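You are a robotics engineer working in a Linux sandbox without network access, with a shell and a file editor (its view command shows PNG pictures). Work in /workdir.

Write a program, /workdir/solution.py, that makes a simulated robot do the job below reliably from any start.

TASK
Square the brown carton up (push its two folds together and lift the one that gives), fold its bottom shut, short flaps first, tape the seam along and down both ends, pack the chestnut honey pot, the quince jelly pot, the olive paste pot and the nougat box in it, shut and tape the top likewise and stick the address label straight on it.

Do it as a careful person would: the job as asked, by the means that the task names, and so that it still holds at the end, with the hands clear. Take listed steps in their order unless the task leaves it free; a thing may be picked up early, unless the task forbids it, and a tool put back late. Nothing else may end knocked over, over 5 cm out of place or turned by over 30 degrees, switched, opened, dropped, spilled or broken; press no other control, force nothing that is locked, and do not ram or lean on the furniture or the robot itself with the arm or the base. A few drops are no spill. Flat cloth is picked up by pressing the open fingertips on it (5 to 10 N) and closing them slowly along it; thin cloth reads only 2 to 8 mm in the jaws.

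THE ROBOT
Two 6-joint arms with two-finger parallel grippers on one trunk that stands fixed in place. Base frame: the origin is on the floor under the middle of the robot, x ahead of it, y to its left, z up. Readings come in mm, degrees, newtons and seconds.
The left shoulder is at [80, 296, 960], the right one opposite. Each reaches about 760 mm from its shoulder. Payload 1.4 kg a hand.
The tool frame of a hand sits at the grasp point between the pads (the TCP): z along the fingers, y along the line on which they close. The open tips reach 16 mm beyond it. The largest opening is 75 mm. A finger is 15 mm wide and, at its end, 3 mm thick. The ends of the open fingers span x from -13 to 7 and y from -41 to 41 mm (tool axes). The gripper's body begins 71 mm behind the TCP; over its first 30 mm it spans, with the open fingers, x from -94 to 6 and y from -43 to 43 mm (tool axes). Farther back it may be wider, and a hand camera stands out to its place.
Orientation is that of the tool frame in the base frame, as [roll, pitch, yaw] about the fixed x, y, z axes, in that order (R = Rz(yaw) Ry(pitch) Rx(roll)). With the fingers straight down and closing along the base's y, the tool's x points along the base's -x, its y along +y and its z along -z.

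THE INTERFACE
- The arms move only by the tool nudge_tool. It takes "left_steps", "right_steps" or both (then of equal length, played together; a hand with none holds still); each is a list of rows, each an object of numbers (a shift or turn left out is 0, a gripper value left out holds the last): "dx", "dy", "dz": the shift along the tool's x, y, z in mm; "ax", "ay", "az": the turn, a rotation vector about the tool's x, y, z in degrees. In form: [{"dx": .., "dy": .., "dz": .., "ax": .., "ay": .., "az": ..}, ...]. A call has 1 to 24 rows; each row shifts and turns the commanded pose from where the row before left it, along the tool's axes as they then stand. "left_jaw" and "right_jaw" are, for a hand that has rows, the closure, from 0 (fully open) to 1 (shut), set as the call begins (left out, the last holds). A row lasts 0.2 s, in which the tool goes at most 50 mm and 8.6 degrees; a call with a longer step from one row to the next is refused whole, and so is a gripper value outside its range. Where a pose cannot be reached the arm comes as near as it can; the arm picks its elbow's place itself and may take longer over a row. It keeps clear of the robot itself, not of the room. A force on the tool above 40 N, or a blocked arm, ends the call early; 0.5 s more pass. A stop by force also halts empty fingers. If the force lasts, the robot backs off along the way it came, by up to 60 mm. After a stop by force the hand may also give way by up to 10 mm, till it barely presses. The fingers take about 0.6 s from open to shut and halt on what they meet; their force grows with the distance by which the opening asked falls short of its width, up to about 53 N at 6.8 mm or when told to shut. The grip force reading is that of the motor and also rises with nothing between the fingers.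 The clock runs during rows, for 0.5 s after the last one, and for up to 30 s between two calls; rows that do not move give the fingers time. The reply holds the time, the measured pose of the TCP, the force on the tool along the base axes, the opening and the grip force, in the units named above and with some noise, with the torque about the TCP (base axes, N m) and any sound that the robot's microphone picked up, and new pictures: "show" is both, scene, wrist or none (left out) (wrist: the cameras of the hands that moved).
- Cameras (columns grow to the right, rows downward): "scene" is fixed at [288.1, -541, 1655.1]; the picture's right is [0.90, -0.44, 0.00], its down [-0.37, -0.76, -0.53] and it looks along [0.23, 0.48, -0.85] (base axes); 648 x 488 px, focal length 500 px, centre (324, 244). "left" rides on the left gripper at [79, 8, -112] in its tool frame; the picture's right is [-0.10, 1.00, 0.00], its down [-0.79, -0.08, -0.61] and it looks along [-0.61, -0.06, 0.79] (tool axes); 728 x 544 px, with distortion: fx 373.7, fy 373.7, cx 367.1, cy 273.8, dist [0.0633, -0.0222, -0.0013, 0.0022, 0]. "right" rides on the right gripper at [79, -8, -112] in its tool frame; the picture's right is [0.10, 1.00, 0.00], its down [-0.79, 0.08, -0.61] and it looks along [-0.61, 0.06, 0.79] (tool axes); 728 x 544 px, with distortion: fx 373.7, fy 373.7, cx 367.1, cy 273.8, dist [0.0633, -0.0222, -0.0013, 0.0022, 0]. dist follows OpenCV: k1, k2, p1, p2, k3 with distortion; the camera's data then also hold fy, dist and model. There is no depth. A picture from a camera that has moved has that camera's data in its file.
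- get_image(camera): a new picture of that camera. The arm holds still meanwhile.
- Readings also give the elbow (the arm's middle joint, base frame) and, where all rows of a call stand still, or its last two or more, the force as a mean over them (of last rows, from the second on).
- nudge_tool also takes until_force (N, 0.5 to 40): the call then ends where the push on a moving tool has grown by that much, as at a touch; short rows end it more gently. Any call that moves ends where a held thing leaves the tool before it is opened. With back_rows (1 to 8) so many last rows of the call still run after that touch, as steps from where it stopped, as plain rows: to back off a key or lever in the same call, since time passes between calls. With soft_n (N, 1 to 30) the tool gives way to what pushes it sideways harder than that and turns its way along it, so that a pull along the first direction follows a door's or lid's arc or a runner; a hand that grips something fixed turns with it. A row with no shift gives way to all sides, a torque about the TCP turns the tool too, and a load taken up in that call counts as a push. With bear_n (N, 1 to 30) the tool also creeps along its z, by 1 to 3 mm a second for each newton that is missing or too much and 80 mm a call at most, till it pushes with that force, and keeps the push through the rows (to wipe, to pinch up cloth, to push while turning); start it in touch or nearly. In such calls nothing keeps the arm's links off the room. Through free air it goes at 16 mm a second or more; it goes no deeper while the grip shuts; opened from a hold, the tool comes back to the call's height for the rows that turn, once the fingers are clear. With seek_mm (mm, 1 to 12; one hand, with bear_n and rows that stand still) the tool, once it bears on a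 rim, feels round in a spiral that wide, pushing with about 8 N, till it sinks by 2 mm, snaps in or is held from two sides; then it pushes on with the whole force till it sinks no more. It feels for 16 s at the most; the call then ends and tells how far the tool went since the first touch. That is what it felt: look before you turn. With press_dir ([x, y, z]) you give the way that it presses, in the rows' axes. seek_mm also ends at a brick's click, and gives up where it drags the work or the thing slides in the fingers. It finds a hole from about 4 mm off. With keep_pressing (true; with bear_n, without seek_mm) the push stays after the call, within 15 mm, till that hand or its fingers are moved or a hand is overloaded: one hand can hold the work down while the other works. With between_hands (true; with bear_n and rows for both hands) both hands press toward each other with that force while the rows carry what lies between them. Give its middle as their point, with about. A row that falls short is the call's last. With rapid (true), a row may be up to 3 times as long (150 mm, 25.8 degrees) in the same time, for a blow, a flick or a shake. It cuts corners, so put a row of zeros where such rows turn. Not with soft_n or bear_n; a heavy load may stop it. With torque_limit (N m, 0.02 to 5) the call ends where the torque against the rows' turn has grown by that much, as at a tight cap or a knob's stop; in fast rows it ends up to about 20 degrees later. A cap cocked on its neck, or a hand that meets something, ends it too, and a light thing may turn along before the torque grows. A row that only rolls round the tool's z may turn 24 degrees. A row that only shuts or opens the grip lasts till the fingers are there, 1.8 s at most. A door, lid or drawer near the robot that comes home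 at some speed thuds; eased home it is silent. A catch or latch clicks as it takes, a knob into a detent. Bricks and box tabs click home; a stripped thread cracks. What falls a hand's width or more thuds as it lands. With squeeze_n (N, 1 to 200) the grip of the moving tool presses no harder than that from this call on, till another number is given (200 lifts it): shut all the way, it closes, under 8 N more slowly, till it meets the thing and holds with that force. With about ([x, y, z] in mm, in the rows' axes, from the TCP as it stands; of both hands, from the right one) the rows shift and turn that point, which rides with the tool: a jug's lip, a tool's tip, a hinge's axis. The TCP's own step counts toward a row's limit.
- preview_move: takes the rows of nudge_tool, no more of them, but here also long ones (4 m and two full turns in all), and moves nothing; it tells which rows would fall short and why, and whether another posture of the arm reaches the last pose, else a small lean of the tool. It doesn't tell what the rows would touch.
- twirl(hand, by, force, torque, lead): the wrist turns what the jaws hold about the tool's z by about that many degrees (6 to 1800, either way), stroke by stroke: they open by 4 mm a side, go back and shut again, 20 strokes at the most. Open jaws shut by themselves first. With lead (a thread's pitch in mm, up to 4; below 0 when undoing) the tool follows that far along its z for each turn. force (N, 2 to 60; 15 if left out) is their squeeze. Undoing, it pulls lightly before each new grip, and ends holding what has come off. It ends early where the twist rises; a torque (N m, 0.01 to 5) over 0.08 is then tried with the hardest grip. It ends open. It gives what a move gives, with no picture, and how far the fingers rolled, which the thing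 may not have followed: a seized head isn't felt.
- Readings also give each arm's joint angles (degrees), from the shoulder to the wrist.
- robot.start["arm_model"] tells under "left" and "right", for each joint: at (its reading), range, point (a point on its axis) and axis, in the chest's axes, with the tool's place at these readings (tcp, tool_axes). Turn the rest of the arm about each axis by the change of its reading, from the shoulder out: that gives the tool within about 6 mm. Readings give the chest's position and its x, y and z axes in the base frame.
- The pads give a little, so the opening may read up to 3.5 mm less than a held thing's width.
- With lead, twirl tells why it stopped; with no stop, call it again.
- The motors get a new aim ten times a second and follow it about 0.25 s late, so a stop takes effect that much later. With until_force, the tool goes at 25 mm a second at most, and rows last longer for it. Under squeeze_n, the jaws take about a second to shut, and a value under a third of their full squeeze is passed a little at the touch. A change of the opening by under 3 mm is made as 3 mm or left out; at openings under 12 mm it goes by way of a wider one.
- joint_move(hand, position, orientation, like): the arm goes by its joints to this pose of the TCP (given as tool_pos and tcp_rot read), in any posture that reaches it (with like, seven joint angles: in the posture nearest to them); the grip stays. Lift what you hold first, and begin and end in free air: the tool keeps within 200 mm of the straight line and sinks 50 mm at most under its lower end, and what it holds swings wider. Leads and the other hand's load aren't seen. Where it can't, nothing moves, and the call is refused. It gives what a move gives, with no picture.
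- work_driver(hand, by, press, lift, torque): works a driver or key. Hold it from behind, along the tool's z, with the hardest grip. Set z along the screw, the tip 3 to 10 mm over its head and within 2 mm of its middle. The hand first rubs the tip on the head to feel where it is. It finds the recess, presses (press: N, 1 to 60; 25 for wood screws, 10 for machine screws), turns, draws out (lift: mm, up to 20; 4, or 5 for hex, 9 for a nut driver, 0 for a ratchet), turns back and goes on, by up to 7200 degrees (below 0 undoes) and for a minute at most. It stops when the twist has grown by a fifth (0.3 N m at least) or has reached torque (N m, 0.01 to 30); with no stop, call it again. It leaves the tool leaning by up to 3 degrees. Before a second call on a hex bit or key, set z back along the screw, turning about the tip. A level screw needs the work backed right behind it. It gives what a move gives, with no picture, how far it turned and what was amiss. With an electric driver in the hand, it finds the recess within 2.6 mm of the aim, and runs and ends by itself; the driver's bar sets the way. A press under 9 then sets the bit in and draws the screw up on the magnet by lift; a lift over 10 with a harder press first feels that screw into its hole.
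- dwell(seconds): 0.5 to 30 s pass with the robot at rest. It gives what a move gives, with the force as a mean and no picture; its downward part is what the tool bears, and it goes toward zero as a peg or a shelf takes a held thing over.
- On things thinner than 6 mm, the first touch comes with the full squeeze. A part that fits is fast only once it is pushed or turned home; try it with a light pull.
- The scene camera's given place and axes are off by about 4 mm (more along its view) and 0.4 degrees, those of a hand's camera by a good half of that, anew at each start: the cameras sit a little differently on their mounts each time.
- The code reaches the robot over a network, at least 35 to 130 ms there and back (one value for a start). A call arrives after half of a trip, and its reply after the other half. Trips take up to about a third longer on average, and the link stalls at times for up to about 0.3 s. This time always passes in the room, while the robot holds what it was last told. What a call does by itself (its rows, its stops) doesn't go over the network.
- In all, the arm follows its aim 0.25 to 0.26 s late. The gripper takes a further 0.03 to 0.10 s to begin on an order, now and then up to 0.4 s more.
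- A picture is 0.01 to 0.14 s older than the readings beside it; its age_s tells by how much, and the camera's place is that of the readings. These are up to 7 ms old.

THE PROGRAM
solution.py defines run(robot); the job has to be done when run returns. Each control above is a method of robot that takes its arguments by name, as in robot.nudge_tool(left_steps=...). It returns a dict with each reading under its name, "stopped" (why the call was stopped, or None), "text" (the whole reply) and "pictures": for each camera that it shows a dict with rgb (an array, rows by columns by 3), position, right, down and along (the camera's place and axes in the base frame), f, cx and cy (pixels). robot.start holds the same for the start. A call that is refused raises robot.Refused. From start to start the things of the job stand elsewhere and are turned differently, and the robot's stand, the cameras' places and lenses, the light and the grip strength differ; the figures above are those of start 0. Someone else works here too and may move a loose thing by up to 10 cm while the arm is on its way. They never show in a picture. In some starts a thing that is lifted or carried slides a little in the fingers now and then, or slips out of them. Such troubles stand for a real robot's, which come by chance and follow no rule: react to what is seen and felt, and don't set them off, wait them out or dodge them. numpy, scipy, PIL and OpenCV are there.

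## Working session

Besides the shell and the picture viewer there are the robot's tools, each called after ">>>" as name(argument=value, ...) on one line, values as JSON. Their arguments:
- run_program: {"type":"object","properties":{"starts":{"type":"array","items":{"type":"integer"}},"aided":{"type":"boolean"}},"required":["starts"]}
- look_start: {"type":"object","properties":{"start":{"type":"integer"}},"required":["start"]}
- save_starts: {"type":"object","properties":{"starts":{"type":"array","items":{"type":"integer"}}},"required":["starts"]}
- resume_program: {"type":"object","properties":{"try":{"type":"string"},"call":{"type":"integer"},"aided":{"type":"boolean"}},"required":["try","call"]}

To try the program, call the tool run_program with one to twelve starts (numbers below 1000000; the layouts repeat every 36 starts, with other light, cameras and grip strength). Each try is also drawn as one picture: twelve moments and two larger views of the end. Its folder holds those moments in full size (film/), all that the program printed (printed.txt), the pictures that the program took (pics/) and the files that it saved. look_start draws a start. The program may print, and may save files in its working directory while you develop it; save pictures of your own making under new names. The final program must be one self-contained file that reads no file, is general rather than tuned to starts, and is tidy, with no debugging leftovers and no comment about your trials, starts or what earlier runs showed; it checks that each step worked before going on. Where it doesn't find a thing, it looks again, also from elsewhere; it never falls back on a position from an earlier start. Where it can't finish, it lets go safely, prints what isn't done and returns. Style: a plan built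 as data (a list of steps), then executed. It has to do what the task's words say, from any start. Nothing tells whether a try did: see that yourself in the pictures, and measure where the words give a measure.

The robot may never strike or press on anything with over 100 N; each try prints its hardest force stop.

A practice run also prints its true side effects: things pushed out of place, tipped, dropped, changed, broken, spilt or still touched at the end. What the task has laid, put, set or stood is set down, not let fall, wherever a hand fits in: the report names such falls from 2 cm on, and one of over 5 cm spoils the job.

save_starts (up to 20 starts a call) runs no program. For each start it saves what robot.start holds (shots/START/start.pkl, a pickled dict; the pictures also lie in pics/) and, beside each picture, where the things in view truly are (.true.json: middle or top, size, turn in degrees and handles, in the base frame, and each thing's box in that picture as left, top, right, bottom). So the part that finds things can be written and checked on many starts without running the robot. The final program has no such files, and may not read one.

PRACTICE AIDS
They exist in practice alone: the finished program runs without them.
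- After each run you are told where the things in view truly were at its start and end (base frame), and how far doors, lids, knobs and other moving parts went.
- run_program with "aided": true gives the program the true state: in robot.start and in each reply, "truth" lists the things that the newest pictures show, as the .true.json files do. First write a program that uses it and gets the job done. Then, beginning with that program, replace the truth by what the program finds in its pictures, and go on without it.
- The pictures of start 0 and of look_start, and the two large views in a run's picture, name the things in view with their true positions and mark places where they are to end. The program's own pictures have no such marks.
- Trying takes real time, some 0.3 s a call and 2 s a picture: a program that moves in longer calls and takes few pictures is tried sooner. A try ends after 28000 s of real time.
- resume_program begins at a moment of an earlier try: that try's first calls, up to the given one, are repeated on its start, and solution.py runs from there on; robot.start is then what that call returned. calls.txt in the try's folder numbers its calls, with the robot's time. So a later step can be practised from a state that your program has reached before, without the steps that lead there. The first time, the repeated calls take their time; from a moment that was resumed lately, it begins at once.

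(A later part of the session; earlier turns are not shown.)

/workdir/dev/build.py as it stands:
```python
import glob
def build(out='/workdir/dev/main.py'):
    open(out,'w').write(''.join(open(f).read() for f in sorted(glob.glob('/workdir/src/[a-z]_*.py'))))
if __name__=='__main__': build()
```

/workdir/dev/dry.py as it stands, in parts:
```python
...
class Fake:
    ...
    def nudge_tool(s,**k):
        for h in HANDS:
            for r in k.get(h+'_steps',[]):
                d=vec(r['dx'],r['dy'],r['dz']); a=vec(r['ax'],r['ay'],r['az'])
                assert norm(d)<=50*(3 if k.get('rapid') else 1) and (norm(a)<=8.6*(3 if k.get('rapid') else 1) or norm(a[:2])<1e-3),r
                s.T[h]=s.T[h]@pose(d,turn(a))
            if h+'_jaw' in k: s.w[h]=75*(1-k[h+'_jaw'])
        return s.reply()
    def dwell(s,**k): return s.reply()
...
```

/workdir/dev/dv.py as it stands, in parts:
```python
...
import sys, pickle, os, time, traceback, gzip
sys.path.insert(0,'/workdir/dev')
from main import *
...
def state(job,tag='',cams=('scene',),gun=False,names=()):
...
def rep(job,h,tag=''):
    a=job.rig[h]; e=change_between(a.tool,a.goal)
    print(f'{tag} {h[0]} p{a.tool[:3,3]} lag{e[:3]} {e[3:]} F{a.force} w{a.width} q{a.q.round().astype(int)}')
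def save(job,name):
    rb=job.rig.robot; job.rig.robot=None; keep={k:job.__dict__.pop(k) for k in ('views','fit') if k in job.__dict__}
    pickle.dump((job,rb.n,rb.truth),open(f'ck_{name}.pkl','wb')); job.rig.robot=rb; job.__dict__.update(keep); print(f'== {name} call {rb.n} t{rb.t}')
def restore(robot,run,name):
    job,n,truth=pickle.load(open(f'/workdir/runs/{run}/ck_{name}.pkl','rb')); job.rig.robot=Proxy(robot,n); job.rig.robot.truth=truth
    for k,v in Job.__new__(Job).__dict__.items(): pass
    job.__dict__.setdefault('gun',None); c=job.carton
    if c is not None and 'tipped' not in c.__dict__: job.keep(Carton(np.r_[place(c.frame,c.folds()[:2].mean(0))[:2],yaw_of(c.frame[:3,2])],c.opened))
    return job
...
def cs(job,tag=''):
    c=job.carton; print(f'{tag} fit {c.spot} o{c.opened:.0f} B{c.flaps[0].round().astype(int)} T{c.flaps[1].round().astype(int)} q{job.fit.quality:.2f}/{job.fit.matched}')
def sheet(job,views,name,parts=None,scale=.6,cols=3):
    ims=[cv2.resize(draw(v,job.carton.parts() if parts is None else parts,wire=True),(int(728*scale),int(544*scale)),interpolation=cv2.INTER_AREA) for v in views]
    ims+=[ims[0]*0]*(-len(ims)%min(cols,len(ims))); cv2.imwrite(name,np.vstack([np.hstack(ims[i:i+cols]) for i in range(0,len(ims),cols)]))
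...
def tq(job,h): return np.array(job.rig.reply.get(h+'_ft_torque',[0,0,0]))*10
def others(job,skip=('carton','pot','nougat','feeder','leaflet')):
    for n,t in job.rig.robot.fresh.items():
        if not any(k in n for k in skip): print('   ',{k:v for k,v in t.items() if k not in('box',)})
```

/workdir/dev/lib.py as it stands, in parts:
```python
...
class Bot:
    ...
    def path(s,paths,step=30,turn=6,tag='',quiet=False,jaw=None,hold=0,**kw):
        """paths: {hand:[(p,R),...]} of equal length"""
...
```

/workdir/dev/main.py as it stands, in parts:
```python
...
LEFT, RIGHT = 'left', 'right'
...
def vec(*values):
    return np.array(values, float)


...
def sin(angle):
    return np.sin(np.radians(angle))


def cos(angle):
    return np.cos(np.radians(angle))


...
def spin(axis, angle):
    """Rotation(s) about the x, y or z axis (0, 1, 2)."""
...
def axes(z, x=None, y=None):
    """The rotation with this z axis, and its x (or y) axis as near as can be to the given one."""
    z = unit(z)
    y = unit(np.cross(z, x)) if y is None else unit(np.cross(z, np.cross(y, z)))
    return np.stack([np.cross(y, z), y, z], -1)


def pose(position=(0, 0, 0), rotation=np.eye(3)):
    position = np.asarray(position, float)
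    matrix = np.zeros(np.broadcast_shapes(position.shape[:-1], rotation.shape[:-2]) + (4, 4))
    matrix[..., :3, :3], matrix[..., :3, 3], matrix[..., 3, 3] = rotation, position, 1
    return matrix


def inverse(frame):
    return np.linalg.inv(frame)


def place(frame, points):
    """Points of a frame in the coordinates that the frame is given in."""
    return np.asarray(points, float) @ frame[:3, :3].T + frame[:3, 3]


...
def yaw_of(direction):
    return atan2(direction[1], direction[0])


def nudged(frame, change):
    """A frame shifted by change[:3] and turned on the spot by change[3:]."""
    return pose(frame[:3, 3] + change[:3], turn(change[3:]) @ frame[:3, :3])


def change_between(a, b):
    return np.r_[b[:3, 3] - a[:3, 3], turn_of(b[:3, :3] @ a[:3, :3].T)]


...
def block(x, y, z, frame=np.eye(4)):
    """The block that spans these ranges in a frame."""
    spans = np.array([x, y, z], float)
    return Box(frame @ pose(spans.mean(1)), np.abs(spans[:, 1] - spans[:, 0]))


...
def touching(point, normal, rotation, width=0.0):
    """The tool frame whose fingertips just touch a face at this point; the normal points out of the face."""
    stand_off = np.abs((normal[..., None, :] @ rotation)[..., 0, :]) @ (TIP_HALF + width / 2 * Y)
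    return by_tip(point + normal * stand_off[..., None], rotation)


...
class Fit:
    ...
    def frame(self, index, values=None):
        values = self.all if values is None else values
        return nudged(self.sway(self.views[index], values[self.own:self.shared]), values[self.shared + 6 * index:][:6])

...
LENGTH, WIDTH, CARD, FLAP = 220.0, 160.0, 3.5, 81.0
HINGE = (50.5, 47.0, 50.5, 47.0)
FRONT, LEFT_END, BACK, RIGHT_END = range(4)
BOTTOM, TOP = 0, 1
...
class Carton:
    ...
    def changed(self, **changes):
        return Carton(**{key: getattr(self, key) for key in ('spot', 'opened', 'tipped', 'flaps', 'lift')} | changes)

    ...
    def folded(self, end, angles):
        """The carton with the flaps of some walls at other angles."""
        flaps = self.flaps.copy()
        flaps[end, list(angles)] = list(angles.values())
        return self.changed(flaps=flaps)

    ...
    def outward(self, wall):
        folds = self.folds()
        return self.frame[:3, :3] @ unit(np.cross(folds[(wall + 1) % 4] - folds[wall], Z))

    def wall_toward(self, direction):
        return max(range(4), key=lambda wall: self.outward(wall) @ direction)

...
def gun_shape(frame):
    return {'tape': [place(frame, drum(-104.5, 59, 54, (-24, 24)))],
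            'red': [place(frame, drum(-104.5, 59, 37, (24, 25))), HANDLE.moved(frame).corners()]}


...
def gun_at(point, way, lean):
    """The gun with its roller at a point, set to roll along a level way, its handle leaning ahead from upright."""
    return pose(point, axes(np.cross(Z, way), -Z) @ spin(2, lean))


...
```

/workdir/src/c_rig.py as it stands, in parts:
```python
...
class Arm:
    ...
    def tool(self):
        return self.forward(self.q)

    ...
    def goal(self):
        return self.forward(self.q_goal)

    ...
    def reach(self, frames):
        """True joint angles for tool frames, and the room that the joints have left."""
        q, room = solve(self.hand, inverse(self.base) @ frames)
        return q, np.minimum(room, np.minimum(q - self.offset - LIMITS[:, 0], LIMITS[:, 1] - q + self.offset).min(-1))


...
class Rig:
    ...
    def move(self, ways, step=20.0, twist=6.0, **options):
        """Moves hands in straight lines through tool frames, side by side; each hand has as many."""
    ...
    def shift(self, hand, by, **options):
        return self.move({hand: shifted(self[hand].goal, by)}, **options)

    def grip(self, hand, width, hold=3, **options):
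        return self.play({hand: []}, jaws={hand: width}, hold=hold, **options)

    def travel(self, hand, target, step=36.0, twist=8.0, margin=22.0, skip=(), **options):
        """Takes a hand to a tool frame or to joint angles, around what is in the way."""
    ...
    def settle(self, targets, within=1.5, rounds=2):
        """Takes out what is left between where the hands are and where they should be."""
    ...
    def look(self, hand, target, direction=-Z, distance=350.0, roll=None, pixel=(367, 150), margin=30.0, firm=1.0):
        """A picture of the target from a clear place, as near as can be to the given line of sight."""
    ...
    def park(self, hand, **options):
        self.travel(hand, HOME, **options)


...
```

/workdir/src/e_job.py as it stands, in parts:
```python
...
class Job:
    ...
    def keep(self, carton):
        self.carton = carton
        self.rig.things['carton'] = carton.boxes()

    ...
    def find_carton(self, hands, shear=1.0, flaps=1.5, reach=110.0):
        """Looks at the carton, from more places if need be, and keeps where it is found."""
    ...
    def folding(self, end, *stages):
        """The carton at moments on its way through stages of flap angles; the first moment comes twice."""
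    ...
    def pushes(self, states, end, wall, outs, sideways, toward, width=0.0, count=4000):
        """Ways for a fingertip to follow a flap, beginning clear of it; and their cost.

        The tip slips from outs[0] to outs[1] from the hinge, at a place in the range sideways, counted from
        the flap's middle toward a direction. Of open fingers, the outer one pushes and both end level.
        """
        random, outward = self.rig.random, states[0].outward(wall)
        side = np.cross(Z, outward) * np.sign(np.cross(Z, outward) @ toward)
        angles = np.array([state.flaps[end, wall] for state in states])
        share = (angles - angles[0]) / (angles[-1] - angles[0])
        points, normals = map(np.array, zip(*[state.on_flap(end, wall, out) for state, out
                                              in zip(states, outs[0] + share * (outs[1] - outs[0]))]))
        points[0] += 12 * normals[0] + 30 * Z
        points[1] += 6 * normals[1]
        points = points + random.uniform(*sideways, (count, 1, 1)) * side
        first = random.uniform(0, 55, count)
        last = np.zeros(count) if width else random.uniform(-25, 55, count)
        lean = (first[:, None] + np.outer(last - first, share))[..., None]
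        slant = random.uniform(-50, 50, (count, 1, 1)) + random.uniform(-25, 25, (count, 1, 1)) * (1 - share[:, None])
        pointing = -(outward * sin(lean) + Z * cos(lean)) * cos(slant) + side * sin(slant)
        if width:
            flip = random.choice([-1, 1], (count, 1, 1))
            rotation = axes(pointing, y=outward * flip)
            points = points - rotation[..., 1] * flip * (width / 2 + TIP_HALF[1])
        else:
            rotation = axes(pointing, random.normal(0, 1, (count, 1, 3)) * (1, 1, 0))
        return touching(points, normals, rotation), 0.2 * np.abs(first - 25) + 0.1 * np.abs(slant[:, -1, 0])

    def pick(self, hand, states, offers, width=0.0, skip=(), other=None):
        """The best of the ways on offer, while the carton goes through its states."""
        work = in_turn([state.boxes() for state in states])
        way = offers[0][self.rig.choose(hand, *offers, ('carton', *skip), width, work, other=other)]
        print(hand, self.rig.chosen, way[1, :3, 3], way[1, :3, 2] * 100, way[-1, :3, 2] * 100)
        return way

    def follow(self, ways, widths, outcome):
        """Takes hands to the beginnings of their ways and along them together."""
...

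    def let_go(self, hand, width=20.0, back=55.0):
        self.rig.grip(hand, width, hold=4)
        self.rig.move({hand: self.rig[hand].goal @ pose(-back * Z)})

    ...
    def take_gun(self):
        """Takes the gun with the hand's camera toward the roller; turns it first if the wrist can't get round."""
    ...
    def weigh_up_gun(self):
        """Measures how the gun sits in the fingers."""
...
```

```bash
cd /workdir && python - <<'E'
import re
p='src/e_job.py'; s=open(p).read()
s=s.replace("first = random.uniform(0, 55, count)","first = random.uniform(-15, 55, count)")
s=s.replace('''    def let_go(self, hand''','''    def crease(self, hand, end, wall, toward):
        """Presses a flap that already leans in right down, so that it springs back less."""
        states = self.folding(end, {wall: 89})
        way = self.pick(hand, states, self.pushes(states, end, wall, (68, 62), (-60, 60), toward))
        self.follow({hand: way}, {hand: 0}, self.carton.folded(end, {wall: 48}))
        self.rig.robot.dwell(seconds=4)
        self.rig.move({hand: way[-2::-1]}, step=14)

    def hold_shut(self, end, wall):
        """The left hand's open fingers press both long flaps down, near the end with this wall."""
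        rig, carton, count = self.rig, self.carton, 600
        along = carton.outward(wall)
        edge = carton.frame[:3, 3] + along * LENGTH / 2 + Z * (HINGE[FRONT] + CARD / 2)
        slant, flip = rig.random.uniform(10, 55, (count, 1, 1)), rig.random.choice([-1, 1], (count, 1, 1))
        rotation = axes(-Z * cos(slant) - along * sin(slant), y=np.cross(Z, along) * flip)
        ways = touching(edge - 28 * along + np.outer([85, 40, 0], Z), Z, rotation)
        shut = carton.changed(flaps=np.where(np.arange(2)[:, None] == end, 90, carton.flaps))
        way = self.pick(LEFT, [carton, shut, shut], (ways, np.abs(slant.ravel() - 35)), 60)
        rig.travel(LEFT, way[0], jaws={LEFT: 75}, margin=15)
        rig.settle({LEFT: way[0]})
        rig.move({LEFT: way[1]}, step=7)
        rig.move({LEFT: way[2]}, step=5, jaws={LEFT: 44}, squeeze_n=30)
        rig.settle({LEFT: way[2]}, rounds=3)
        self.keep(shut)

    def let_go(self, hand''')
open(p,'w').write(s)
E
python dev/build.py
cat > solution.py <<'E'
import sys; sys.path.insert(0,'/workdir/dev')
from dv import *
def run(robot):
    job=restore(robot,'052_start5','roof'); rig=job.rig; end=BOTTOM; SEAM=spin(2,122.)@X; FAR=np.cross(SEAM,Z)
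    c=job.carton; L,R,N,F=(c.wall_toward(d) for d in (SEAM,-SEAM,-FAR,FAR))
    job.keep(c.folded(end,{F:30,N:37}))
    job.crease(LEFT,end,F,SEAM); state(job,'F'); rig.park(LEFT)
    job.crease(RIGHT,end,N,SEAM); state(job,'N')
    job.find_carton([RIGHT],shear=1,flaps=4,reach=30); cs(job); save(job,'creased')
    job.take_gun(); state(job,gun=True); print(job.gun[:3,3],yaw_of(job.gun[:3,0])); sheet(job,job.views,'g.png',sum(gun_shape(job.gun).values(),[]))
    job.hold_shut(end,L); rep(job,LEFT); state(job,'shut'); save(job,'shut')
    c=job.carton; way=c.outward(L); edge=c.frame[:3,3]-way*113.5+Z*52.25; g=inverse(job.gun_in_hand)
    T=gun_at(edge-way*55-Z*45,way,-15.)@g; rig.travel(RIGHT,T,step=25,twist=6); rig.settle({RIGHT:T},rounds=4); rep(job,RIGHT)
    job.weigh_up_gun(); print(job.fit.values,job.fit.quality,job.fit.matched,job.fit.doubt); G=rig[RIGHT].tool@job.gun_in_hand; print('gun mid',place(G,[-141,50.5,0])); sheet(job,job.views,'h.png',sum(gun_shape(G).values(),[]))
    state(job,gun=True); save(job,'ready')
E
sed -i "s/if h+'_jaw' in k: s.w\[h\]=75\*(1-k\[h+'_jaw'\])/if h+'_jaw' in k: s.w[h]=75*(1-k[h+'_jaw']) if k[h+'_jaw']<1 or k.get('squeeze_n')!=200 else 21.8/" dev/dry.py
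python dev/dry.py
```

```text
left [26.4 22.3  1.8] [421.5 -43.8 978.5] [  9.6 -68.5 -72.2] [ 40.4  -1.4 -91.5]
right [26.8 21.1  0.1] [ 344.6 -145.3  975.5] [ 34.4  25.4 -90.4] [ 32.4  21.5 -92.1]
 fit [ 398.  -125.2 -146. ] o89 B[48 86 48 86] T[ 2  5 -3  1] q1.00/100
== creased call 287 t0
[ 608.8 -446.9  749. ] 35.0
left [41.5 24.6  0.1] [348.  -49.3 961.2] [ 31.6 -48.  -81.8] [ 31.6 -48.  -81.8]
== shut call 308 t0
[0. 0. 0. 0. 0. 0.] 1 100 [0. 0. 0. 0. 0. 0.]
gun mid [ 537.1 -336.5  981.9]
== ready call 313 t0
DRY OK 0.6
```

>>> resume_program(try="052_start5", call=273, aided=true)

```text
start 5: the program ran to its end; ended at 547 s after 64 calls; force stops 0; side effects: pacco front bottom is still touched; pk gun is still touched; picture: runs/053_start5/film.png
truly, at the start (base frame, mm): brown carton middle [368.0, -72.0, 722.0], turned -85.0 degrees; chestnut honey pot middle [424.0, 147.0, 753.0], turned -100.0 degrees; brown carton inside top [324.0, -76.0, 803.0], turned -85.0 degrees; quince jelly pot middle [435.0, 317.0, 753.0], turned -91.0 degrees; olive paste pot middle [496.0, 233.0, 753.0], turned 62.0 degrees; nougat box middle [328.0, 273.0, 755.0], turned -130.0 degrees; address label middle [591.0, 113.0, 795.0], turned -116.0 degrees; brown carton left bottom flap middle [279.0, -49.0, 728.0], turned to 0.0 degrees (shut 90.0, open 0.0); brown carton front bottom flap middle [277.0, -79.0, 722.0], turned to 0.0 degrees (shut 90.0, open 0.0); brown carton left wall middle [366.0, -42.0, 728.0], turned to 2.0 degrees (shut 90.0, open 0.0); brown carton left top flap middle [453.0, -35.0, 728.0], turned to 0.0 degrees (shut 90.0, open 0.0); brown carton back bottom flap middle [290.0, -239.0, 731.0], turned to 0.0 degrees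 (shut 90.0, open 0.0); brown carton front top flap middle [459.0, -65.0, 722.0], turned to 0.0 degrees (shut 90.0, open 0.0); brown carton back wall middle [381.0, -232.0, 731.0], turned to 178.0 degrees (shut 90.0, open 0.0); brown carton right bottom flap middle [296.0, -269.0, 725.0], turned to -0.0 degrees (shut 90.0, open 0.0); brown carton right wall middle [383.0, -262.0, 725.0], turned to 2.0 degrees (shut 90.0, open 0.0)
truly, at the end (base frame, mm): brown carton middle [392.0, -115.0, 851.0], turned 138.0 degrees; chestnut honey pot middle [423.0, 150.0, 753.0], turned -101.0 degrees; quince jelly pot middle [435.0, 317.0, 753.0], turned -91.0 degrees; olive paste pot middle [496.0, 233.0, 753.0], turned 62.0 degrees; nougat box middle [328.0, 273.0, 755.0], turned -130.0 degrees; address label middle [601.0, 128.0, 795.0], turned -119.0 degrees; brown carton right bottom flap middle [285.0, -128.0, 900.0], turned to 87.3 degrees (shut 90.0, open 0.0); red tape gun middle [529.0, -329.0, 983.0], turned 131.0 degrees; brown carton front bottom flap middle [371.0, -139.0, 926.0], turned to 52.8 degrees (shut 90.0, open 0.0); brown carton left bottom flap middle [391.0, -223.0, 900.0], turned to 87.4 degrees (shut 90.0, open 0.0); brown carton back wall middle [283.0, -237.0, 851.0], turned to 90.2 degrees (shut 90.0, open 0.0); brown carton left wall middle [421.0, -250.0, 851.0], turned to 89.8 degrees (shut 90.0, open 0.0); brown carton back top flap middle [284.0, -236.0, 760.0], turned to 2.1 degrees (shut 90.0, open 0.0); brown carton left top flap middle [416.0, -246.0, 764.0], turned to 8.8 degrees (shut 90.0, open 0.0); leaflet middle [824.0, -238.0, 853.0], turned -86.0 degrees; label feeder middle [623.0, 116.0, 757.0], turned -119.0 degrees
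truly, parts that move: brown carton left bottom flap turns from 90 (shut) to 0 (open) degrees: 0 at the start, -0.6 to 93.4 on the way, 87.4 at the end; brown carton front bottom flap turns from 90 (shut) to 0 (open) degrees: 0 at the start, -3.2 to 69.3 on the way, 52.8 at the end; brown carton left wall turns from 90 (shut) to 0 (open) degrees: 2 at the start, 2 to 89.9 on the way, 89.8 at the end; brown carton left top flap turns from 90 (shut) to 0 (open) degrees: 0 at the start, 0 to 8.8 on the way, 8.8 at the end; brown carton back bottom flap turns from 90 (shut) to 0 (open) degrees: 0 at the start, -6.2 to 69 on the way, 37.8 at the end; brown carton front top flap turns from 90 (shut) to 0 (open) degrees: 0 at the start, -6.2 to 1.6 on the way, -6.2 at the end; brown carton back wall turns from 90 (shut) to 0 (open) degrees: 178 at the start, 90.1 to 178 on the way, 90.2 at the end; brown carton right bottom flap turns from 90 (shut) to 0 (open) degrees: -0 at the start, -0 to 101 on the way, 87.3 at the end
left [26.4 22.3  1.8] [421.5 -43.8 978.5] [  9.6 -68.5 -72.2] [ 40.4  -1.4 -91.5]
F #282 | bB36 fB35 lB86 rB86 C[402, -83, 851] y139 t90 lw90 bT-3 fT0
right [26.8 21.1  0.1] [ 344.6 -145.3  975.5] [ 34.4  25.4 -90.4] [ 32.4  21.5 -92.1]
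N #292 | bB37 fB30 lB85 rB86 C[406, -97, 851] y135 t90 lw90 bT-2 fT0
 fit [ 348.6 -148.8 -135. ] o89 B[51 86 46 85] T[ 1  6 -4  2] q0.76/172
== creased call 297 t482.4
 #320 | bB37 fB30 lB85 C[406, -97, 851] y135 t90 lw90 red tape g[463.0, -493.0, 795.0] y34.0 t2 bT-2 fT0 lT9
[ 604.4 -454.4  749. ] 33.65462116358943
left [41.3 24.6  0. ] [285.1 -82.7 961.2] [ 39.8 -41.4 -81.9] [ 39.8 -41.4 -81.9]
 l p[294.  -85.3 924.2] lag[-28.8   1.  -20. ] [ 0.5  8.6 -2.9] F[-4.9  5.5 23.4] w45.2 q[ 60  18 101  25 100  11]
shut #328 | bB36 fB54 lB88 rB87 C[396, -111, 851] y138 t90 lw90 bT-1 fT-3 lT9
== shut call 328 t533.3
 r p[ 520.2 -327.4 1035.3] lag[-1.3  5.7  9.9] [ 0.6 -2.2  2.1] F[ 4.2 -2.6 -4.5] w21.8 q[-22  13 103  11  25 -19]
[ 1.5 -0.1  5.6 -0.1  5.1  0.1] 0.8444444444444444 76 [2.3 0.9 2.2 0.7 0.7 0.5]
gun mid [ 524.1 -330.4  980.5]
 #337 | fB53 lB87 rB87 C[392, -115, 851] y138 t90 lw90 red tape g[529.0, -329.0, 983.0] y131.0 t91 bT2 lT9
== ready call 337 t546.2
```

View /workdir/runs/053_start5/film.png

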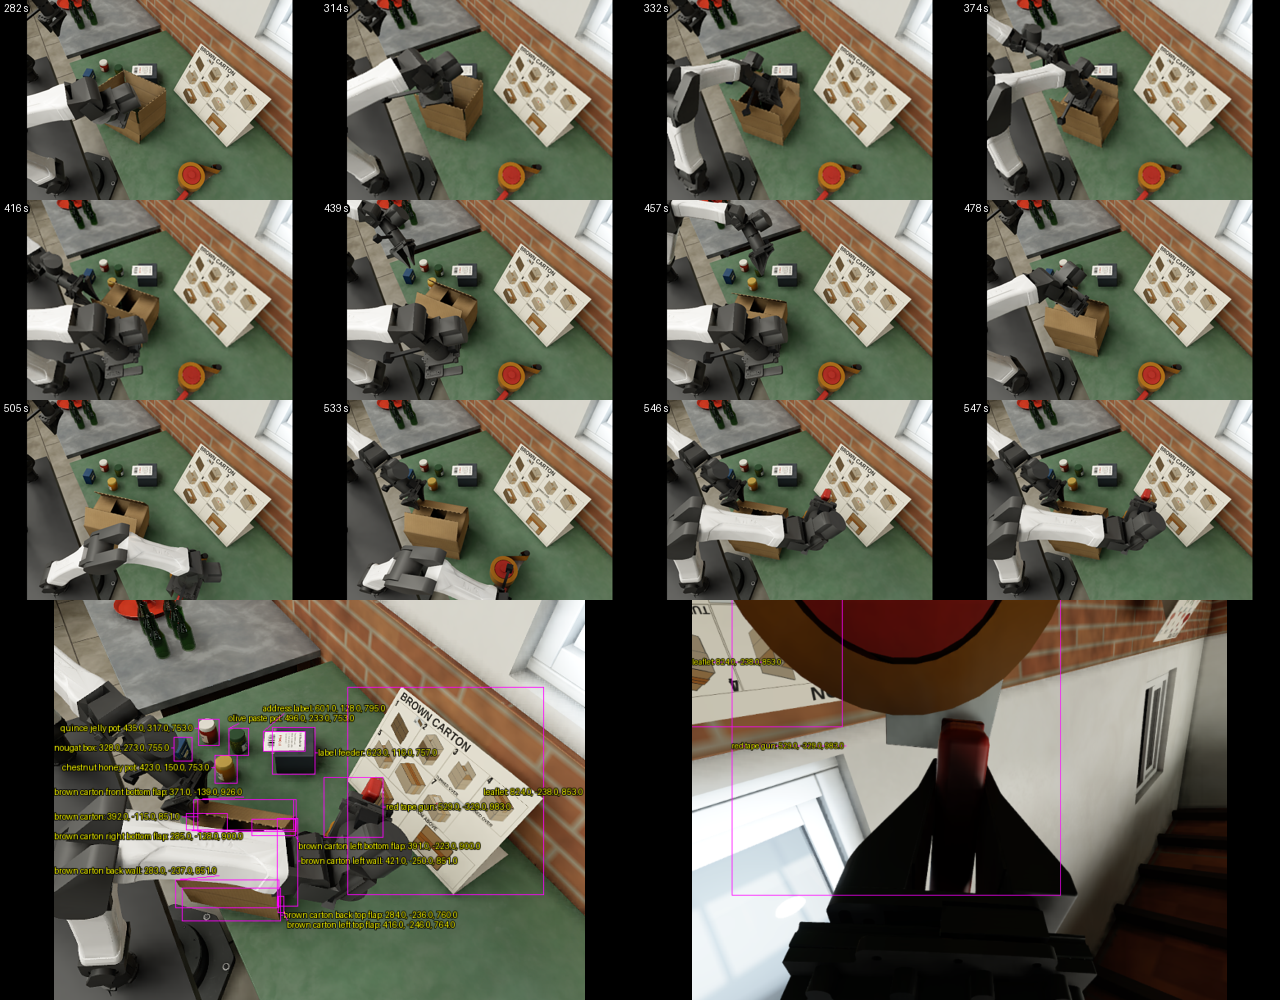

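```bash
cd /workdir && python - <<'E'
p='src/e_job.py'; s=open(p).read()
a=s.index("    def crease(self"); b=s.index("    def hold_shut(self")
s=s[:a]+'''    def crease(self, end, far, near, leftward):
        """Presses both leaning long flaps right down, from opposite sides, so that they spring back less."""
        rig, states = self.rig, self.folding(end, {far: 89, near: 89})
        top = pose(self.carton.frame[:3, 3] + HINGE[FRONT] * Z, axes(Z, leftward))
        rig.things['right side'] = [block((-300, -30), (-200, 200), (100, 400), top)]
        left = self.pick(LEFT, states, self.pushes(states, end, far, (68, 60), (0, 15), leftward), skip=['other'])
        del rig.things['right side']
        right = self.pick(RIGHT, states, self.pushes(states, end, near, (68, 60), (-15, 0), leftward),
                          other=rig[LEFT].reach(left)[0], others_width=0)
        self.follow({LEFT: left, RIGHT: right}, {LEFT: 0, RIGHT: 0}, self.carton.folded(end, {far: 48, near: 48}))
        rig.robot.dwell(seconds=8)
        rig.move({LEFT: left[-2::-1], RIGHT: right[-2::-1]}, step=14)

'''+s[b:]
s=s.replace(", others_width=0","")
open(p,'w').write(s)
E
python dev/build.py
python - <<'E'
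p='/workdir/solution.py'; s=open(p).read()
s=s.replace("""    job.crease(LEFT,end,F,SEAM); state(job,'F'); rig.park(LEFT)
    job.crease(RIGHT,end,N,SEAM); state(job,'N')
""","""    rig.grip(LEFT,0); job.crease(end,F,N,SEAM); state(job,'creased'); rig.park(LEFT)
""")
s=s.replace("job.keep(c.folded(end,{F:30,N:37}))","job.keep(c.folded(end,{F:31,N:37}))")
open(p,'w').write(s)
E
python dev/dry.py
```

```text
left [16.2 19.2  3.1] [439.2 -72.3 976.4] [ 15.2 -77.9 -60.9] [-11.  -61.7 -77.9]
right [30.2 19.8  0.1] [ 354.6 -160.1  975.5] [ 34.4  25.4 -90.4] [ 32.4  21.5 -92.1]
 fit [ 398.  -125.2 -146. ] o89 B[48 86 48 86] T[ 2  5 -3  1] q1.00/100
== creased call 285 t0
[ 608.8 -446.9  749. ] 35.0
left [41.3 24.6  0. ] [348.  -49.4 961.2] [ 31.5 -47.9 -81.9] [ 31.5 -47.9 -81.9]
== shut call 307 t0
[0. 0. 0. 0. 0. 0.] 1 100 [0. 0. 0. 0. 0. 0.]
gun mid [ 537.1 -336.5  981.9]
== ready call 312 t0
DRY OK 0.6
```

>>> resume_program(try="052_start5", call=273, aided=true)

```text
start 5: the program ran to its end; ended at 537 s after 56 calls; force stops 0; side effects: pacco back bottom is still touched; pacco front bottom is still touched; pk gun is still touched; picture: runs/054_start5/film.png
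truly, at the start (base frame, mm): brown carton middle [368.0, -72.0, 722.0], turned -85.0 degrees; chestnut honey pot middle [424.0, 147.0, 753.0], turned -100.0 degrees; brown carton inside top [324.0, -76.0, 803.0], turned -85.0 degrees; quince jelly pot middle [435.0, 317.0, 753.0], turned -91.0 degrees; olive paste pot middle [496.0, 233.0, 753.0], turned 62.0 degrees; nougat box middle [328.0, 273.0, 755.0], turned -130.0 degrees; address label middle [591.0, 113.0, 795.0], turned -116.0 degrees; brown carton left bottom flap middle [279.0, -49.0, 728.0], turned to 0.0 degrees (shut 90.0, open 0.0); brown carton front bottom flap middle [277.0, -79.0, 722.0], turned to 0.0 degrees (shut 90.0, open 0.0); brown carton left wall middle [366.0, -42.0, 728.0], turned to 2.0 degrees (shut 90.0, open 0.0); brown carton left top flap middle [453.0, -35.0, 728.0], turned to 0.0 degrees (shut 90.0, open 0.0); brown carton back bottom flap middle [290.0, -239.0, 731.0], turned to 0.0 degrees (shut 90.0, open 0.0); brown carton front top flap middle [459.0, -65.0, 722.0], turned to 0.0 degrees (shut 90.0, open 0.0); brown carton back wall middle [381.0, -232.0, 731.0], turned to 178.0 degrees (shut 90.0, open 0.0); brown carton right bottom flap middle [296.0, -269.0, 725.0], turned to -0.0 degrees (shut 90.0, open 0.0); brown carton right wall middle [383.0, -262.0, 725.0], turned to 2.0 degrees (shut 90.0, open 0.0)
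truly, at the end (base frame, mm): brown carton middle [469.0, -75.0, 851.0], turned 124.0 degrees; chestnut honey pot middle [423.0, 150.0, 753.0], turned -101.0 degrees; brown carton inside top [402.0, -121.0, 896.0], turned 124.0 degrees; quince jelly pot middle [435.0, 317.0, 753.0], turned -91.0 degrees; olive paste pot middle [496.0, 233.0, 753.0], turned 62.0 degrees; nougat box middle [328.0, 273.0, 755.0], turned -130.0 degrees; address label middle [601.0, 128.0, 795.0], turned -119.0 degrees; brown carton right bottom flap middle [361.0, -63.0, 899.0], turned to 89.5 degrees (shut 90.0, open 0.0); red tape gun middle [543.0, -332.0, 981.0], turned 121.0 degrees; brown carton right wall middle [338.0, -29.0, 851.0], turned to 89.9 degrees (shut 90.0, open 0.0); brown carton front bottom flap middle [436.0, -98.0, 906.0], turned to 85.2 degrees (shut 90.0, open 0.0); brown carton back bottom flap middle [368.0, -145.0, 905.0], turned to 85.7 degrees (shut 90.0, open 0.0); brown carton back wall middle [334.0, -168.0, 851.0], turned to 90.1 degrees (shut 90.0, open 0.0); brown carton left bottom flap middle [442.0, -180.0, 899.0], turned to 89.4 degrees (shut 90.0, open 0.0); brown carton right top flap middle [339.0, -29.0, 764.0], turned to 0.7 degrees (shut 90.0, open 0.0); brown carton front top flap middle [469.0, -75.0, 760.0], turned to 1.0 degrees (shut 90.0, open 0.0)
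truly, parts that move: brown carton left bottom flap turns from 90 (shut) to 0 (open) degrees: 0 at the start, 0 to 89.4 on the way, 89.4 at the end; brown carton front bottom flap turns from 90 (shut) to 0 (open) degrees: 0 at the start, 0 to 85.2 on the way, 85.2 at the end; brown carton left wall turns from 90 (shut) to 0 (open) degrees: 2 at the start, 2 to 89.9 on the way, 89.9 at the end; brown carton left top flap turns from 90 (shut) to 0 (open) degrees: 0 at the start, 0 to 8.7 on the way, 8.7 at the end; brown carton back bottom flap turns from 90 (shut) to 0 (open) degrees: 0 at the start, 0 to 85.7 on the way, 85.7 at the end; brown carton front top flap turns from 90 (shut) to 0 (open) degrees: 0 at the start, 0 to 1 on the way, 1 at the end; brown carton back wall turns from 90 (shut) to 0 (open) degrees: 178 at the start, 90.1 to 178 on the way, 90.1 at the end; brown carton right bottom flap turns from 90 (shut) to 0 (open) degrees: -0 at the start, -0 to 89.5 on the way, 89.5 at the end
left [16.2 19.2  3.1] [439.2 -72.3 976.4] [ 15.2 -77.9 -60.9] [-11.  -61.7 -77.9]
right [30.2 19.8  0.1] [ 354.6 -160.1  975.5] [ 34.4  25.4 -90.4] [ 32.4  21.5 -92.1]
creased #285 | bB47 fB47 lB87 rB87 C[469, -75, 851] y125 t90 lw90 bT-3 fT1 lT9 rT1
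 fit [ 396.2 -123.2 -145.6] o89 B[47 86 48 86] T[ 2  7 -4  1] q0.98/87
== creased call 289 t476.6
 #312 | bB47 lB87 C[469, -75, 851] y125 t90 lw90 red tape g[461.0, -493.0, 796.0] y35.0 t2 bT-3 lT9
[ 603.4 -453.1  749. ] 34.02630450094886
left [41.6 24.6  0. ] [345.6 -47.8 961.2] [ 32.  -47.6 -81.9] [ 32.  -47.6 -81.9]
 l p[348.8 -51.6 922.2] lag[-11.4  11.9 -13.4] [3.5 3.3 0.6] F[-2.3  3.4  7.5] w45.0 q[ 49  20 100  25  85  -6]
shut #320 | bw90 bB86 fB85 lB89 rB89 C[469, -75, 851] y124 t90 rw90 fT1 rT1
== shut call 320 t524.8
 r p[ 535.1 -328.8 1032.7] lag[3.6 2.5 9.8] [-0.6 -2.5  1. ] F[ 2.6 -1.8 -3.6] w21.8 q[-20  11 110  -4  35  -6]
[ 0.7 -0.1  4.7  0.2  4.9 -0.3] 0.79 79 [2.3 0.9 2.2 0.7 0.7 0.5]
gun mid [ 538.  -332.9  979. ]
 #329 | bw90 bB86 fB85 lB89 rB90 C[469, -75, 851] y124 t90 rw90 red tape g[543.0, -332.0, 981.0] y121.0 t91 fT1 rT1
== ready call 329 t536.4
```

```bash
cd /workdir && cat > solution.py <<'E'
import sys; sys.path.insert(0,'/workdir/dev')
from dv import *
def run(robot):
    job=restore(robot,'054_start5','ready'); rig=job.rig; end=BOTTOM; SEAM=spin(2,122.)@X; FAR=np.cross(SEAM,Z)
    c=job.carton; L,R,N,F=(c.wall_toward(d) for d in (SEAM,-SEAM,-FAR,FAR))
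    rig.shift(LEFT,-8*Z); rep(job,LEFT)
    way=c.outward(L); edge=c.frame[:3,3]-way*113.5+Z*52.25; g=inverse(job.gun_in_hand); side=np.cross(way,Z)
    at=lambda s,h,lean:gun_at(edge+way*s+Z*h,way,lean)@g
    def where(tag):
        G=rig[RIGHT].tool@job.gun_in_hand; d=G[:3,3]-edge; A=rig[RIGHT].goal@job.gun_in_hand; e=A[:3,3]-edge
        print(tag,'roller',vec(d@way,d@side,d[2]),'aim',vec(e@way,e@side,e[2]),'F',vec(rig[RIGHT].force@way,rig[RIGHT].force@side,rig[RIGHT].force[2]),'T',tq(job,RIGHT),rig[RIGHT].width)
    T=at(-30,-50,-25.); rig.move({RIGHT:T},step=8,twist=3); rig.settle({RIGHT:T},rounds=4); where('before')
    off=change_between(T,rig[RIGHT].goal); go=lambda *p,**k:rig.move({RIGHT:nudged(at(*p),off)},step=5,twist=3)
    for s in (-20,-14,-8,-2,4,10): go(s,-50,-25.); where(f's{s}')
    state(job,'pressed',gun=True); others(job); save(job,'pressed')
    for h in (-35,-20,-5): go(10,h,-25.); where(f'h{h}')
    state(job,'up',gun=True); others(job)
    for p in ((10,5),(12,8),(20,6),(35,2),(55,0),(75,0)): go(*p,-25.); where(p)
    state(job,'top',gun=True); others(job); save(job,'top')
E
python dev/dry.py | tail -1
```

```text
DRY OK 0.1
```

>>> resume_program(try="054_start5", call=329, aided=true)

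```text
start 5: the program ran to its end; ended at 559 s after 22 calls; force stops 0; side effects: pacco back bottom is still touched; pacco front bottom is still touched; pk gun is still touched; picture: runs/055_start5/film.png
truly, at the start (base frame, mm): brown carton middle [368.0, -72.0, 722.0], turned -85.0 degrees; chestnut honey pot middle [424.0, 147.0, 753.0], turned -100.0 degrees; brown carton inside top [324.0, -76.0, 803.0], turned -85.0 degrees; quince jelly pot middle [435.0, 317.0, 753.0], turned -91.0 degrees; olive paste pot middle [496.0, 233.0, 753.0], turned 62.0 degrees; nougat box middle [328.0, 273.0, 755.0], turned -130.0 degrees; address label middle [591.0, 113.0, 795.0], turned -116.0 degrees; brown carton left bottom flap middle [279.0, -49.0, 728.0], turned to 0.0 degrees (shut 90.0, open 0.0); brown carton front bottom flap middle [277.0, -79.0, 722.0], turned to 0.0 degrees (shut 90.0, open 0.0); brown carton left wall middle [366.0, -42.0, 728.0], turned to 2.0 degrees (shut 90.0, open 0.0); brown carton left top flap middle [453.0, -35.0, 728.0], turned to 0.0 degrees (shut 90.0, open 0.0); brown carton back bottom flap middle [290.0, -239.0, 731.0], turned to 0.0 degrees (shut 90.0, open 0.0); brown carton front top flap middle [459.0, -65.0, 722.0], turned to 0.0 degrees (shut 90.0, open 0.0); brown carton back wall middle [381.0, -232.0, 731.0], turned to 178.0 degrees (shut 90.0, open 0.0); brown carton right bottom flap middle [296.0, -269.0, 725.0], turned to -0.0 degrees (shut 90.0, open 0.0); brown carton right wall middle [383.0, -262.0, 725.0], turned to 2.0 degrees (shut 90.0, open 0.0)
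truly, at the end (base frame, mm): brown carton middle [469.0, -75.0, 851.0], turned 124.0 degrees; chestnut honey pot middle [423.0, 150.0, 753.0], turned -101.0 degrees; brown carton inside top [402.0, -121.0, 896.0], turned 124.0 degrees; quince jelly pot middle [435.0, 317.0, 753.0], turned -91.0 degrees; olive paste pot middle [496.0, 233.0, 753.0], turned 62.0 degrees; nougat box middle [328.0, 273.0, 755.0], turned -130.0 degrees; address label middle [601.0, 128.0, 795.0], turned -119.0 degrees; brown carton right bottom flap middle [361.0, -63.0, 898.0], turned to 90.0 degrees (shut 90.0, open 0.0); brown carton right wall middle [338.0, -29.0, 851.0], turned to 89.9 degrees (shut 90.0, open 0.0); red tape gun middle [478.0, -235.0, 1018.0], turned 111.0 degrees; brown carton front bottom flap middle [436.0, -98.0, 902.0], turned to 90.3 degrees (shut 90.0, open 0.0); brown carton back bottom flap middle [368.0, -145.0, 902.0], turned to 90.3 degrees (shut 90.0, open 0.0); brown carton back wall middle [334.0, -168.0, 851.0], turned to 90.1 degrees (shut 90.0, open 0.0); brown carton left bottom flap middle [442.0, -180.0, 898.0], turned to 90.0 degrees (shut 90.0, open 0.0); brown carton right top flap middle [339.0, -30.0, 764.0], turned to 0.7 degrees (shut 90.0, open 0.0); brown carton front top flap middle [469.0, -75.0, 760.0], turned to 0.9 degrees (shut 90.0, open 0.0)
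truly, parts that move: brown carton left bottom flap turns from 90 (shut) to 0 (open) degrees: 0 at the start, 0 to 90 on the way, 90 at the end; brown carton front bottom flap turns from 90 (shut) to 0 (open) degrees: 0 at the start, 0 to 90.3 on the way, 90.3 at the end; brown carton left wall turns from 90 (shut) to 0 (open) degrees: 2 at the start, 2 to 89.9 on the way, 89.9 at the end; brown carton left top flap turns from 90 (shut) to 0 (open) degrees: 0 at the start, 0 to 8.7 on the way, 8.7 at the end; brown carton back bottom flap turns from 90 (shut) to 0 (open) degrees: 0 at the start, 0 to 90.3 on the way, 90.3 at the end; brown carton front top flap turns from 90 (shut) to 0 (open) degrees: 0 at the start, 0 to 1 on the way, 0.9 at the end; brown carton back wall turns from 90 (shut) to 0 (open) degrees: 178 at the start, 90.1 to 178 on the way, 90.1 at the end; brown carton right bottom flap turns from 90 (shut) to 0 (open) degrees: -0 at the start, -0 to 90 on the way, 90 at the end
2.7   6.  -54.2] aim [  2.5   6.2 -42.3] F [-6.6  1.9 -4.3] T [-3.3 -1.3  0.3] 21.8
s10 roller [-12.4   7.1 -54.4] aim [  8.5   6.2 -42.3] F [-6.8  2.3 -4.6] T [-4.2 -1.8  0.4] 21.8
pressed #340 | bw90 bB90 fB90 lB90 rB90 C[469, -75, 851] y124 t90 rw90 red tape g[528.0, -306.0, 962.0] y103.0 t97 fT1 rT1
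    {'name': 'address label', 'centre': [601.0, 128.0, 795.0], 'size': [76.0, 114.0, 0.0], 'yaw': -119.0, 'tilt': 0, 'foot_top_z': [794.0, 796.0]}
    {'name': 'red tape gun', 'centre': [528.0, -306.0, 962.0], 'size': [307.0, 125.0, 58.0], 'yaw': 103.0, 'tilt': 97, 'foot_top_z': [794.0, 1130.0], 'handles': [[527.0, -328.0, 1055.0]]}
== pressed call 340 t547.1
h-35 roller [-12.7   8.1 -40.4] aim [  8.5   6.2 -27.3] F [-4.   0.2 -7.3] T [-5.  -2.9 -0.5] 21.8
h-20 roller [-13.4   8.3 -25.7] aim [  8.5   6.2 -12.3] F [-3.1  0.6 -7.4] T [-4.2 -3.1 -0.4] 21.8
h-5 roller [-13.    8.1 -10.5] aim [8.5 6.2 2.7] F [-2.2 -0.3 -6.6] T [-4.7 -3.3 -0.3] 21.8
up #344 | bw90 bB90 fB90 lB90 rB90 C[469, -75, 851] y124 t90 rw90 red tape g[528.0, -305.0, 1007.0] y103.0 t97 fT1 rT1
    {'name': 'address label', 'centre': [601.0, 128.0, 795.0], 'size': [76.0, 114.0, 0.0], 'yaw': -119.0, 'tilt': 0, 'foot_top_z': [794.0, 796.0]}
    {'name': 'red tape gun', 'centre': [528.0, -305.0, 1007.0], 'size': [307.0, 125.0, 58.0], 'yaw': 103.0, 'tilt': 97, 'foot_top_z': [839.0, 1175.0], 'handles': [[527.0, -326.0, 1100.0]]}
(10, 5) roller [-11.8   8.3   0.7] aim [ 8.5  6.2 12.7] F [-2.1  0.6 -5.5] T [-3.5 -1.9 -0.5] 21.8
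(12, 8) roller [-4.5  8.3  7.1] aim [10.5  6.2 15.7] F [-2.5 -0.5 -5.4] T [-2.1 -1.8 -0.5] 21.8
(20, 6) roller [-1.6 10.2  8.9] aim [18.5  6.2 13.7] F [-7.7  1.3 -0.8] T [-3.  -0.2  0.2] 21.8
(35, 2) roller [15.6 13.6 11. ] aim [33.5  6.2  9.7] F [-2.1  1.9 -0.1] T [ 2.5  0.6 -0.7] 21.8
  #349 heard: rip
(55, 0) roller [63.9  1.2 10.6] aim [53.5  6.2  7.7] F [-3.5  1.3  1.7] T [3.5 3.1 0.4] 21.8
  #350 heard: rip
(75, 0) roller [83.3  1.  10.4] aim [73.5  6.2  7.7] F [-4.   2.9  1.2] T [3.2 3.  0.6] 21.8
top #351 | bw90 bB90 fB90 lB90 rB90 C[469, -75, 851] y124 t90 rw90 red tape g[478.0, -235.0, 1018.0] y111.0 t96 fT1 rT1
    {'name': 'address label', 'centre': [601.0, 128.0, 795.0], 'size': [76.0, 114.0, 0.0], 'yaw': -119.0, 'tilt': 0, 'foot_top_z': [794.0, 796.0]}
    {'name': 'red tape gun', 'centre': [478.0, -235.0, 1018.0], 'size': [307.0, 125.0, 58.0], 'yaw': 111.0, 'tilt': 96, 'foot_top_z': [851.0, 1185.0], 'handles': [[485.0, -265.0, 1108.0]]}
== top call 351 t559.1
```

```bash
cd /workdir && head -8 runs/055_start5/printed.txt; ls runs/055_start5/pics runs/055_start5/film
```

```text
 l p[348.4 -51.4 916.4] lag[-11.   11.8 -15.6] [3.3 3.1 0.6] F[ 0.   1.5 15.4] w45.0 q[ 49  20 100  24  85  -6]
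before roller [-30.2   1.3 -49.1] aim [-31.5   6.2 -42.3] F [ 0.5  0.6 -1.9] T [-1.2  0.1 -0.5] 21.8
s-20 roller [-16.9  -0.4 -51.3] aim [-21.5   6.2 -42.3] F [-3.8  3.1 -4.2] T [-0.7  0.3 -0.1] 21.8
s-14 roller [-14.2   0.1 -51. ] aim [-15.5   6.2 -42.3] F [-4.7  1.9 -4.5] T [-1.1  0.   0.7] 21.8
s-8 roller [-13.7   2.1 -51.8] aim [ -9.5   6.2 -42.3] F [-5.1  2.4 -4.4] T [-2.  -0.5  0. ] 21.8
s-2 roller [-13.2   4.1 -52.4] aim [ -3.5   6.2 -42.3] F [-5.7  2.3 -4. ] T [-2.6 -1.   0.5] 21.8
s4 roller [-12.7   6.  -54.2] aim [  2.5   6.2 -42.3] F [-6.6  1.9 -4.3] T [-3.3 -1.3  0.3] 21.8
s10 roller [-12.4   7.1 -54.4] aim [  8.5   6.2 -42.3] F [-6.8  2.3 -4.6] T [-4.2 -1.8  0.4] 21.8
runs/055_start5/film:
00_438s.png
01_467s.png
02_467s.png
03_492s.png
04_520s.png
05_537s.png
06_537s.png
07_547s.png
08_552s.png
09_559s.png
10_559s.png
11_559s.png

runs/055_start5/pics:
391_scene.json
391_scene.png
402_scene.json
402_scene.png
406_scene.json
406_scene.png
413_scene.json
413_scene.png
```

View /workdir/runs/055_start5/film.png

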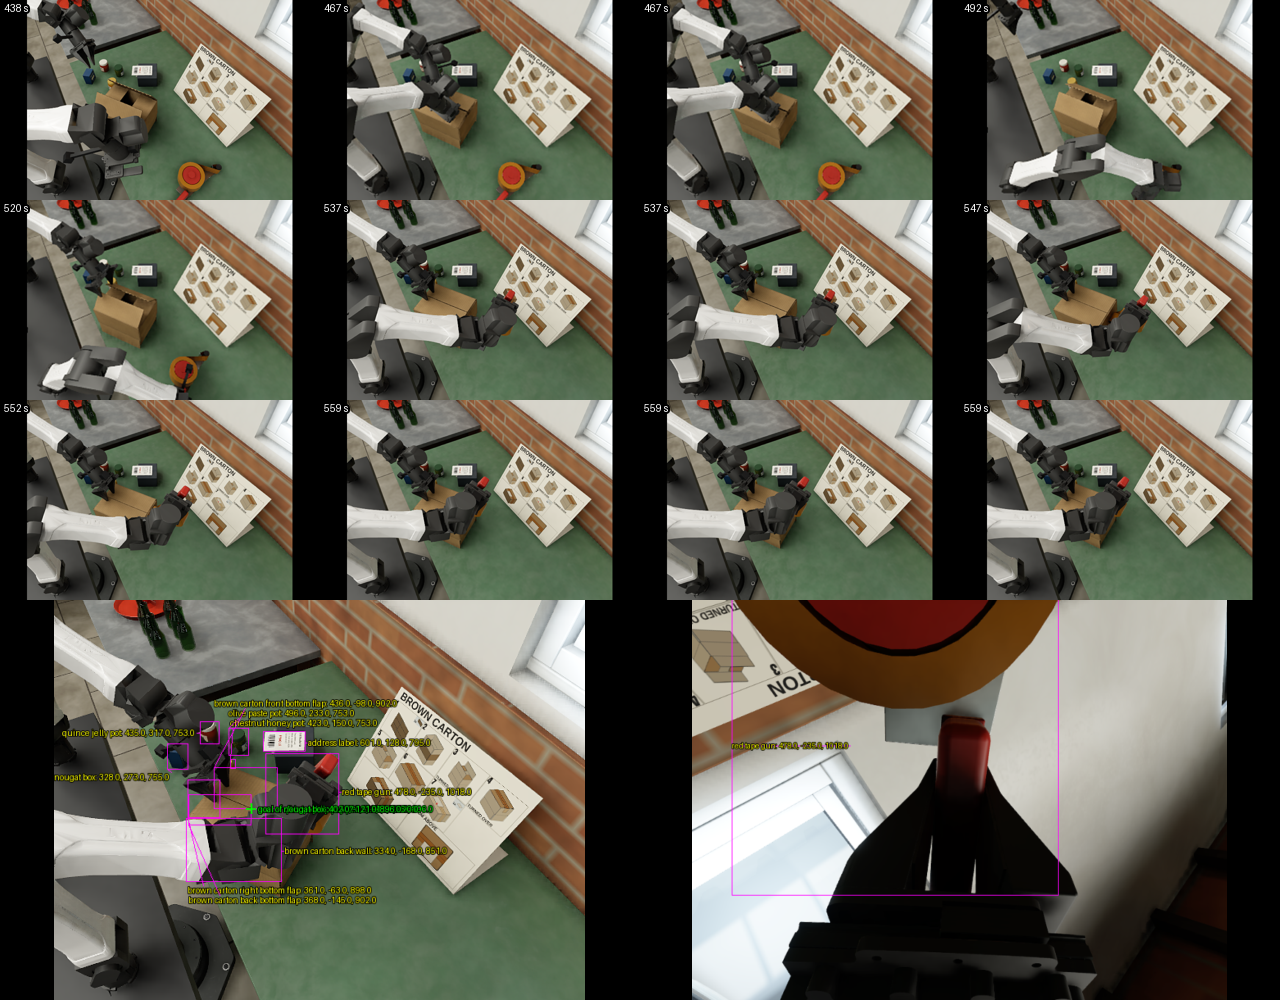

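```bash
cd /workdir && cat >> dev/dv.py <<'E'
def snap(job,name,target,direction,dist=260,hand=LEFT,**k):
    v=job.rig.look(hand,target,direction,dist,**k)
    if v is not None: cv2.imwrite(name,v.rgb[:,:,::-1])
    else: print('no view',name)
    return v
E
cat > solution.py <<'E'
import sys; sys.path.insert(0,'/workdir/dev')
from dv import *
def run(robot):
    job=restore(robot,'055_start5','top'); rig=job.rig; end=BOTTOM; SEAM=spin(2,122.)@X; FAR=np.cross(SEAM,Z)
    c=job.carton; L,R,N,F=(c.wall_toward(d) for d in (SEAM,-SEAM,-FAR,FAR))
    way=c.outward(L); edge=c.frame[:3,3]-way*113.5+Z*52.25; g=inverse(job.gun_in_hand); side=np.cross(way,Z)
    at=lambda s,h,lean:gun_at(edge+way*s+Z*h,way,lean)@g
    def where(tag):
        G=rig[RIGHT].tool@job.gun_in_hand; d=G[:3,3]-edge; A=rig[RIGHT].goal@job.gun_in_hand; e=A[:3,3]-edge
        print(tag,'roller',vec(d@way,d@side,d[2]),'aim',vec(e@way,e@side,e[2]),'F',vec(rig[RIGHT].force@way,rig[RIGHT].force@side,rig[RIGHT].force[2]),'T',tq(job,RIGHT))
    off=change_between(at(75,0,-25.),rig[RIGHT].goal); go=lambda *p,**k:rig.move({RIGHT:nudged(at(*p),off)},step=5,twist=3)
    go(100,-2,-10.); where('100')
    rig.move({LEFT:rig[LEFT].goal@pose(-60*Z)},step=8); state(job,'left off'); where('alone')
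    snap(job,'a.png',edge+way*100,-way*.7-side*.5-Z*.6,230,margin=15)
    rig.park(LEFT); save(job,'alone')
    for p in ((140,-2,5.),(180,-2,20.),(215,-2,35.)): go(*p); where(p); state(job)
    snap(job,'b.png',edge+way*200,-way*.7-side*.5-Z*.5,260,margin=15); rig.park(LEFT); save(job,'edge')
E
python dev/dry.py | tail -3
```

```text
(215, -2, 35.0) roller [213.3  10.7   9.4] aim [213.3  10.7   9.4] F [0. 0. 0.] T [0 0 0]
== edge call 366 t0
DRY OK 0.2
```

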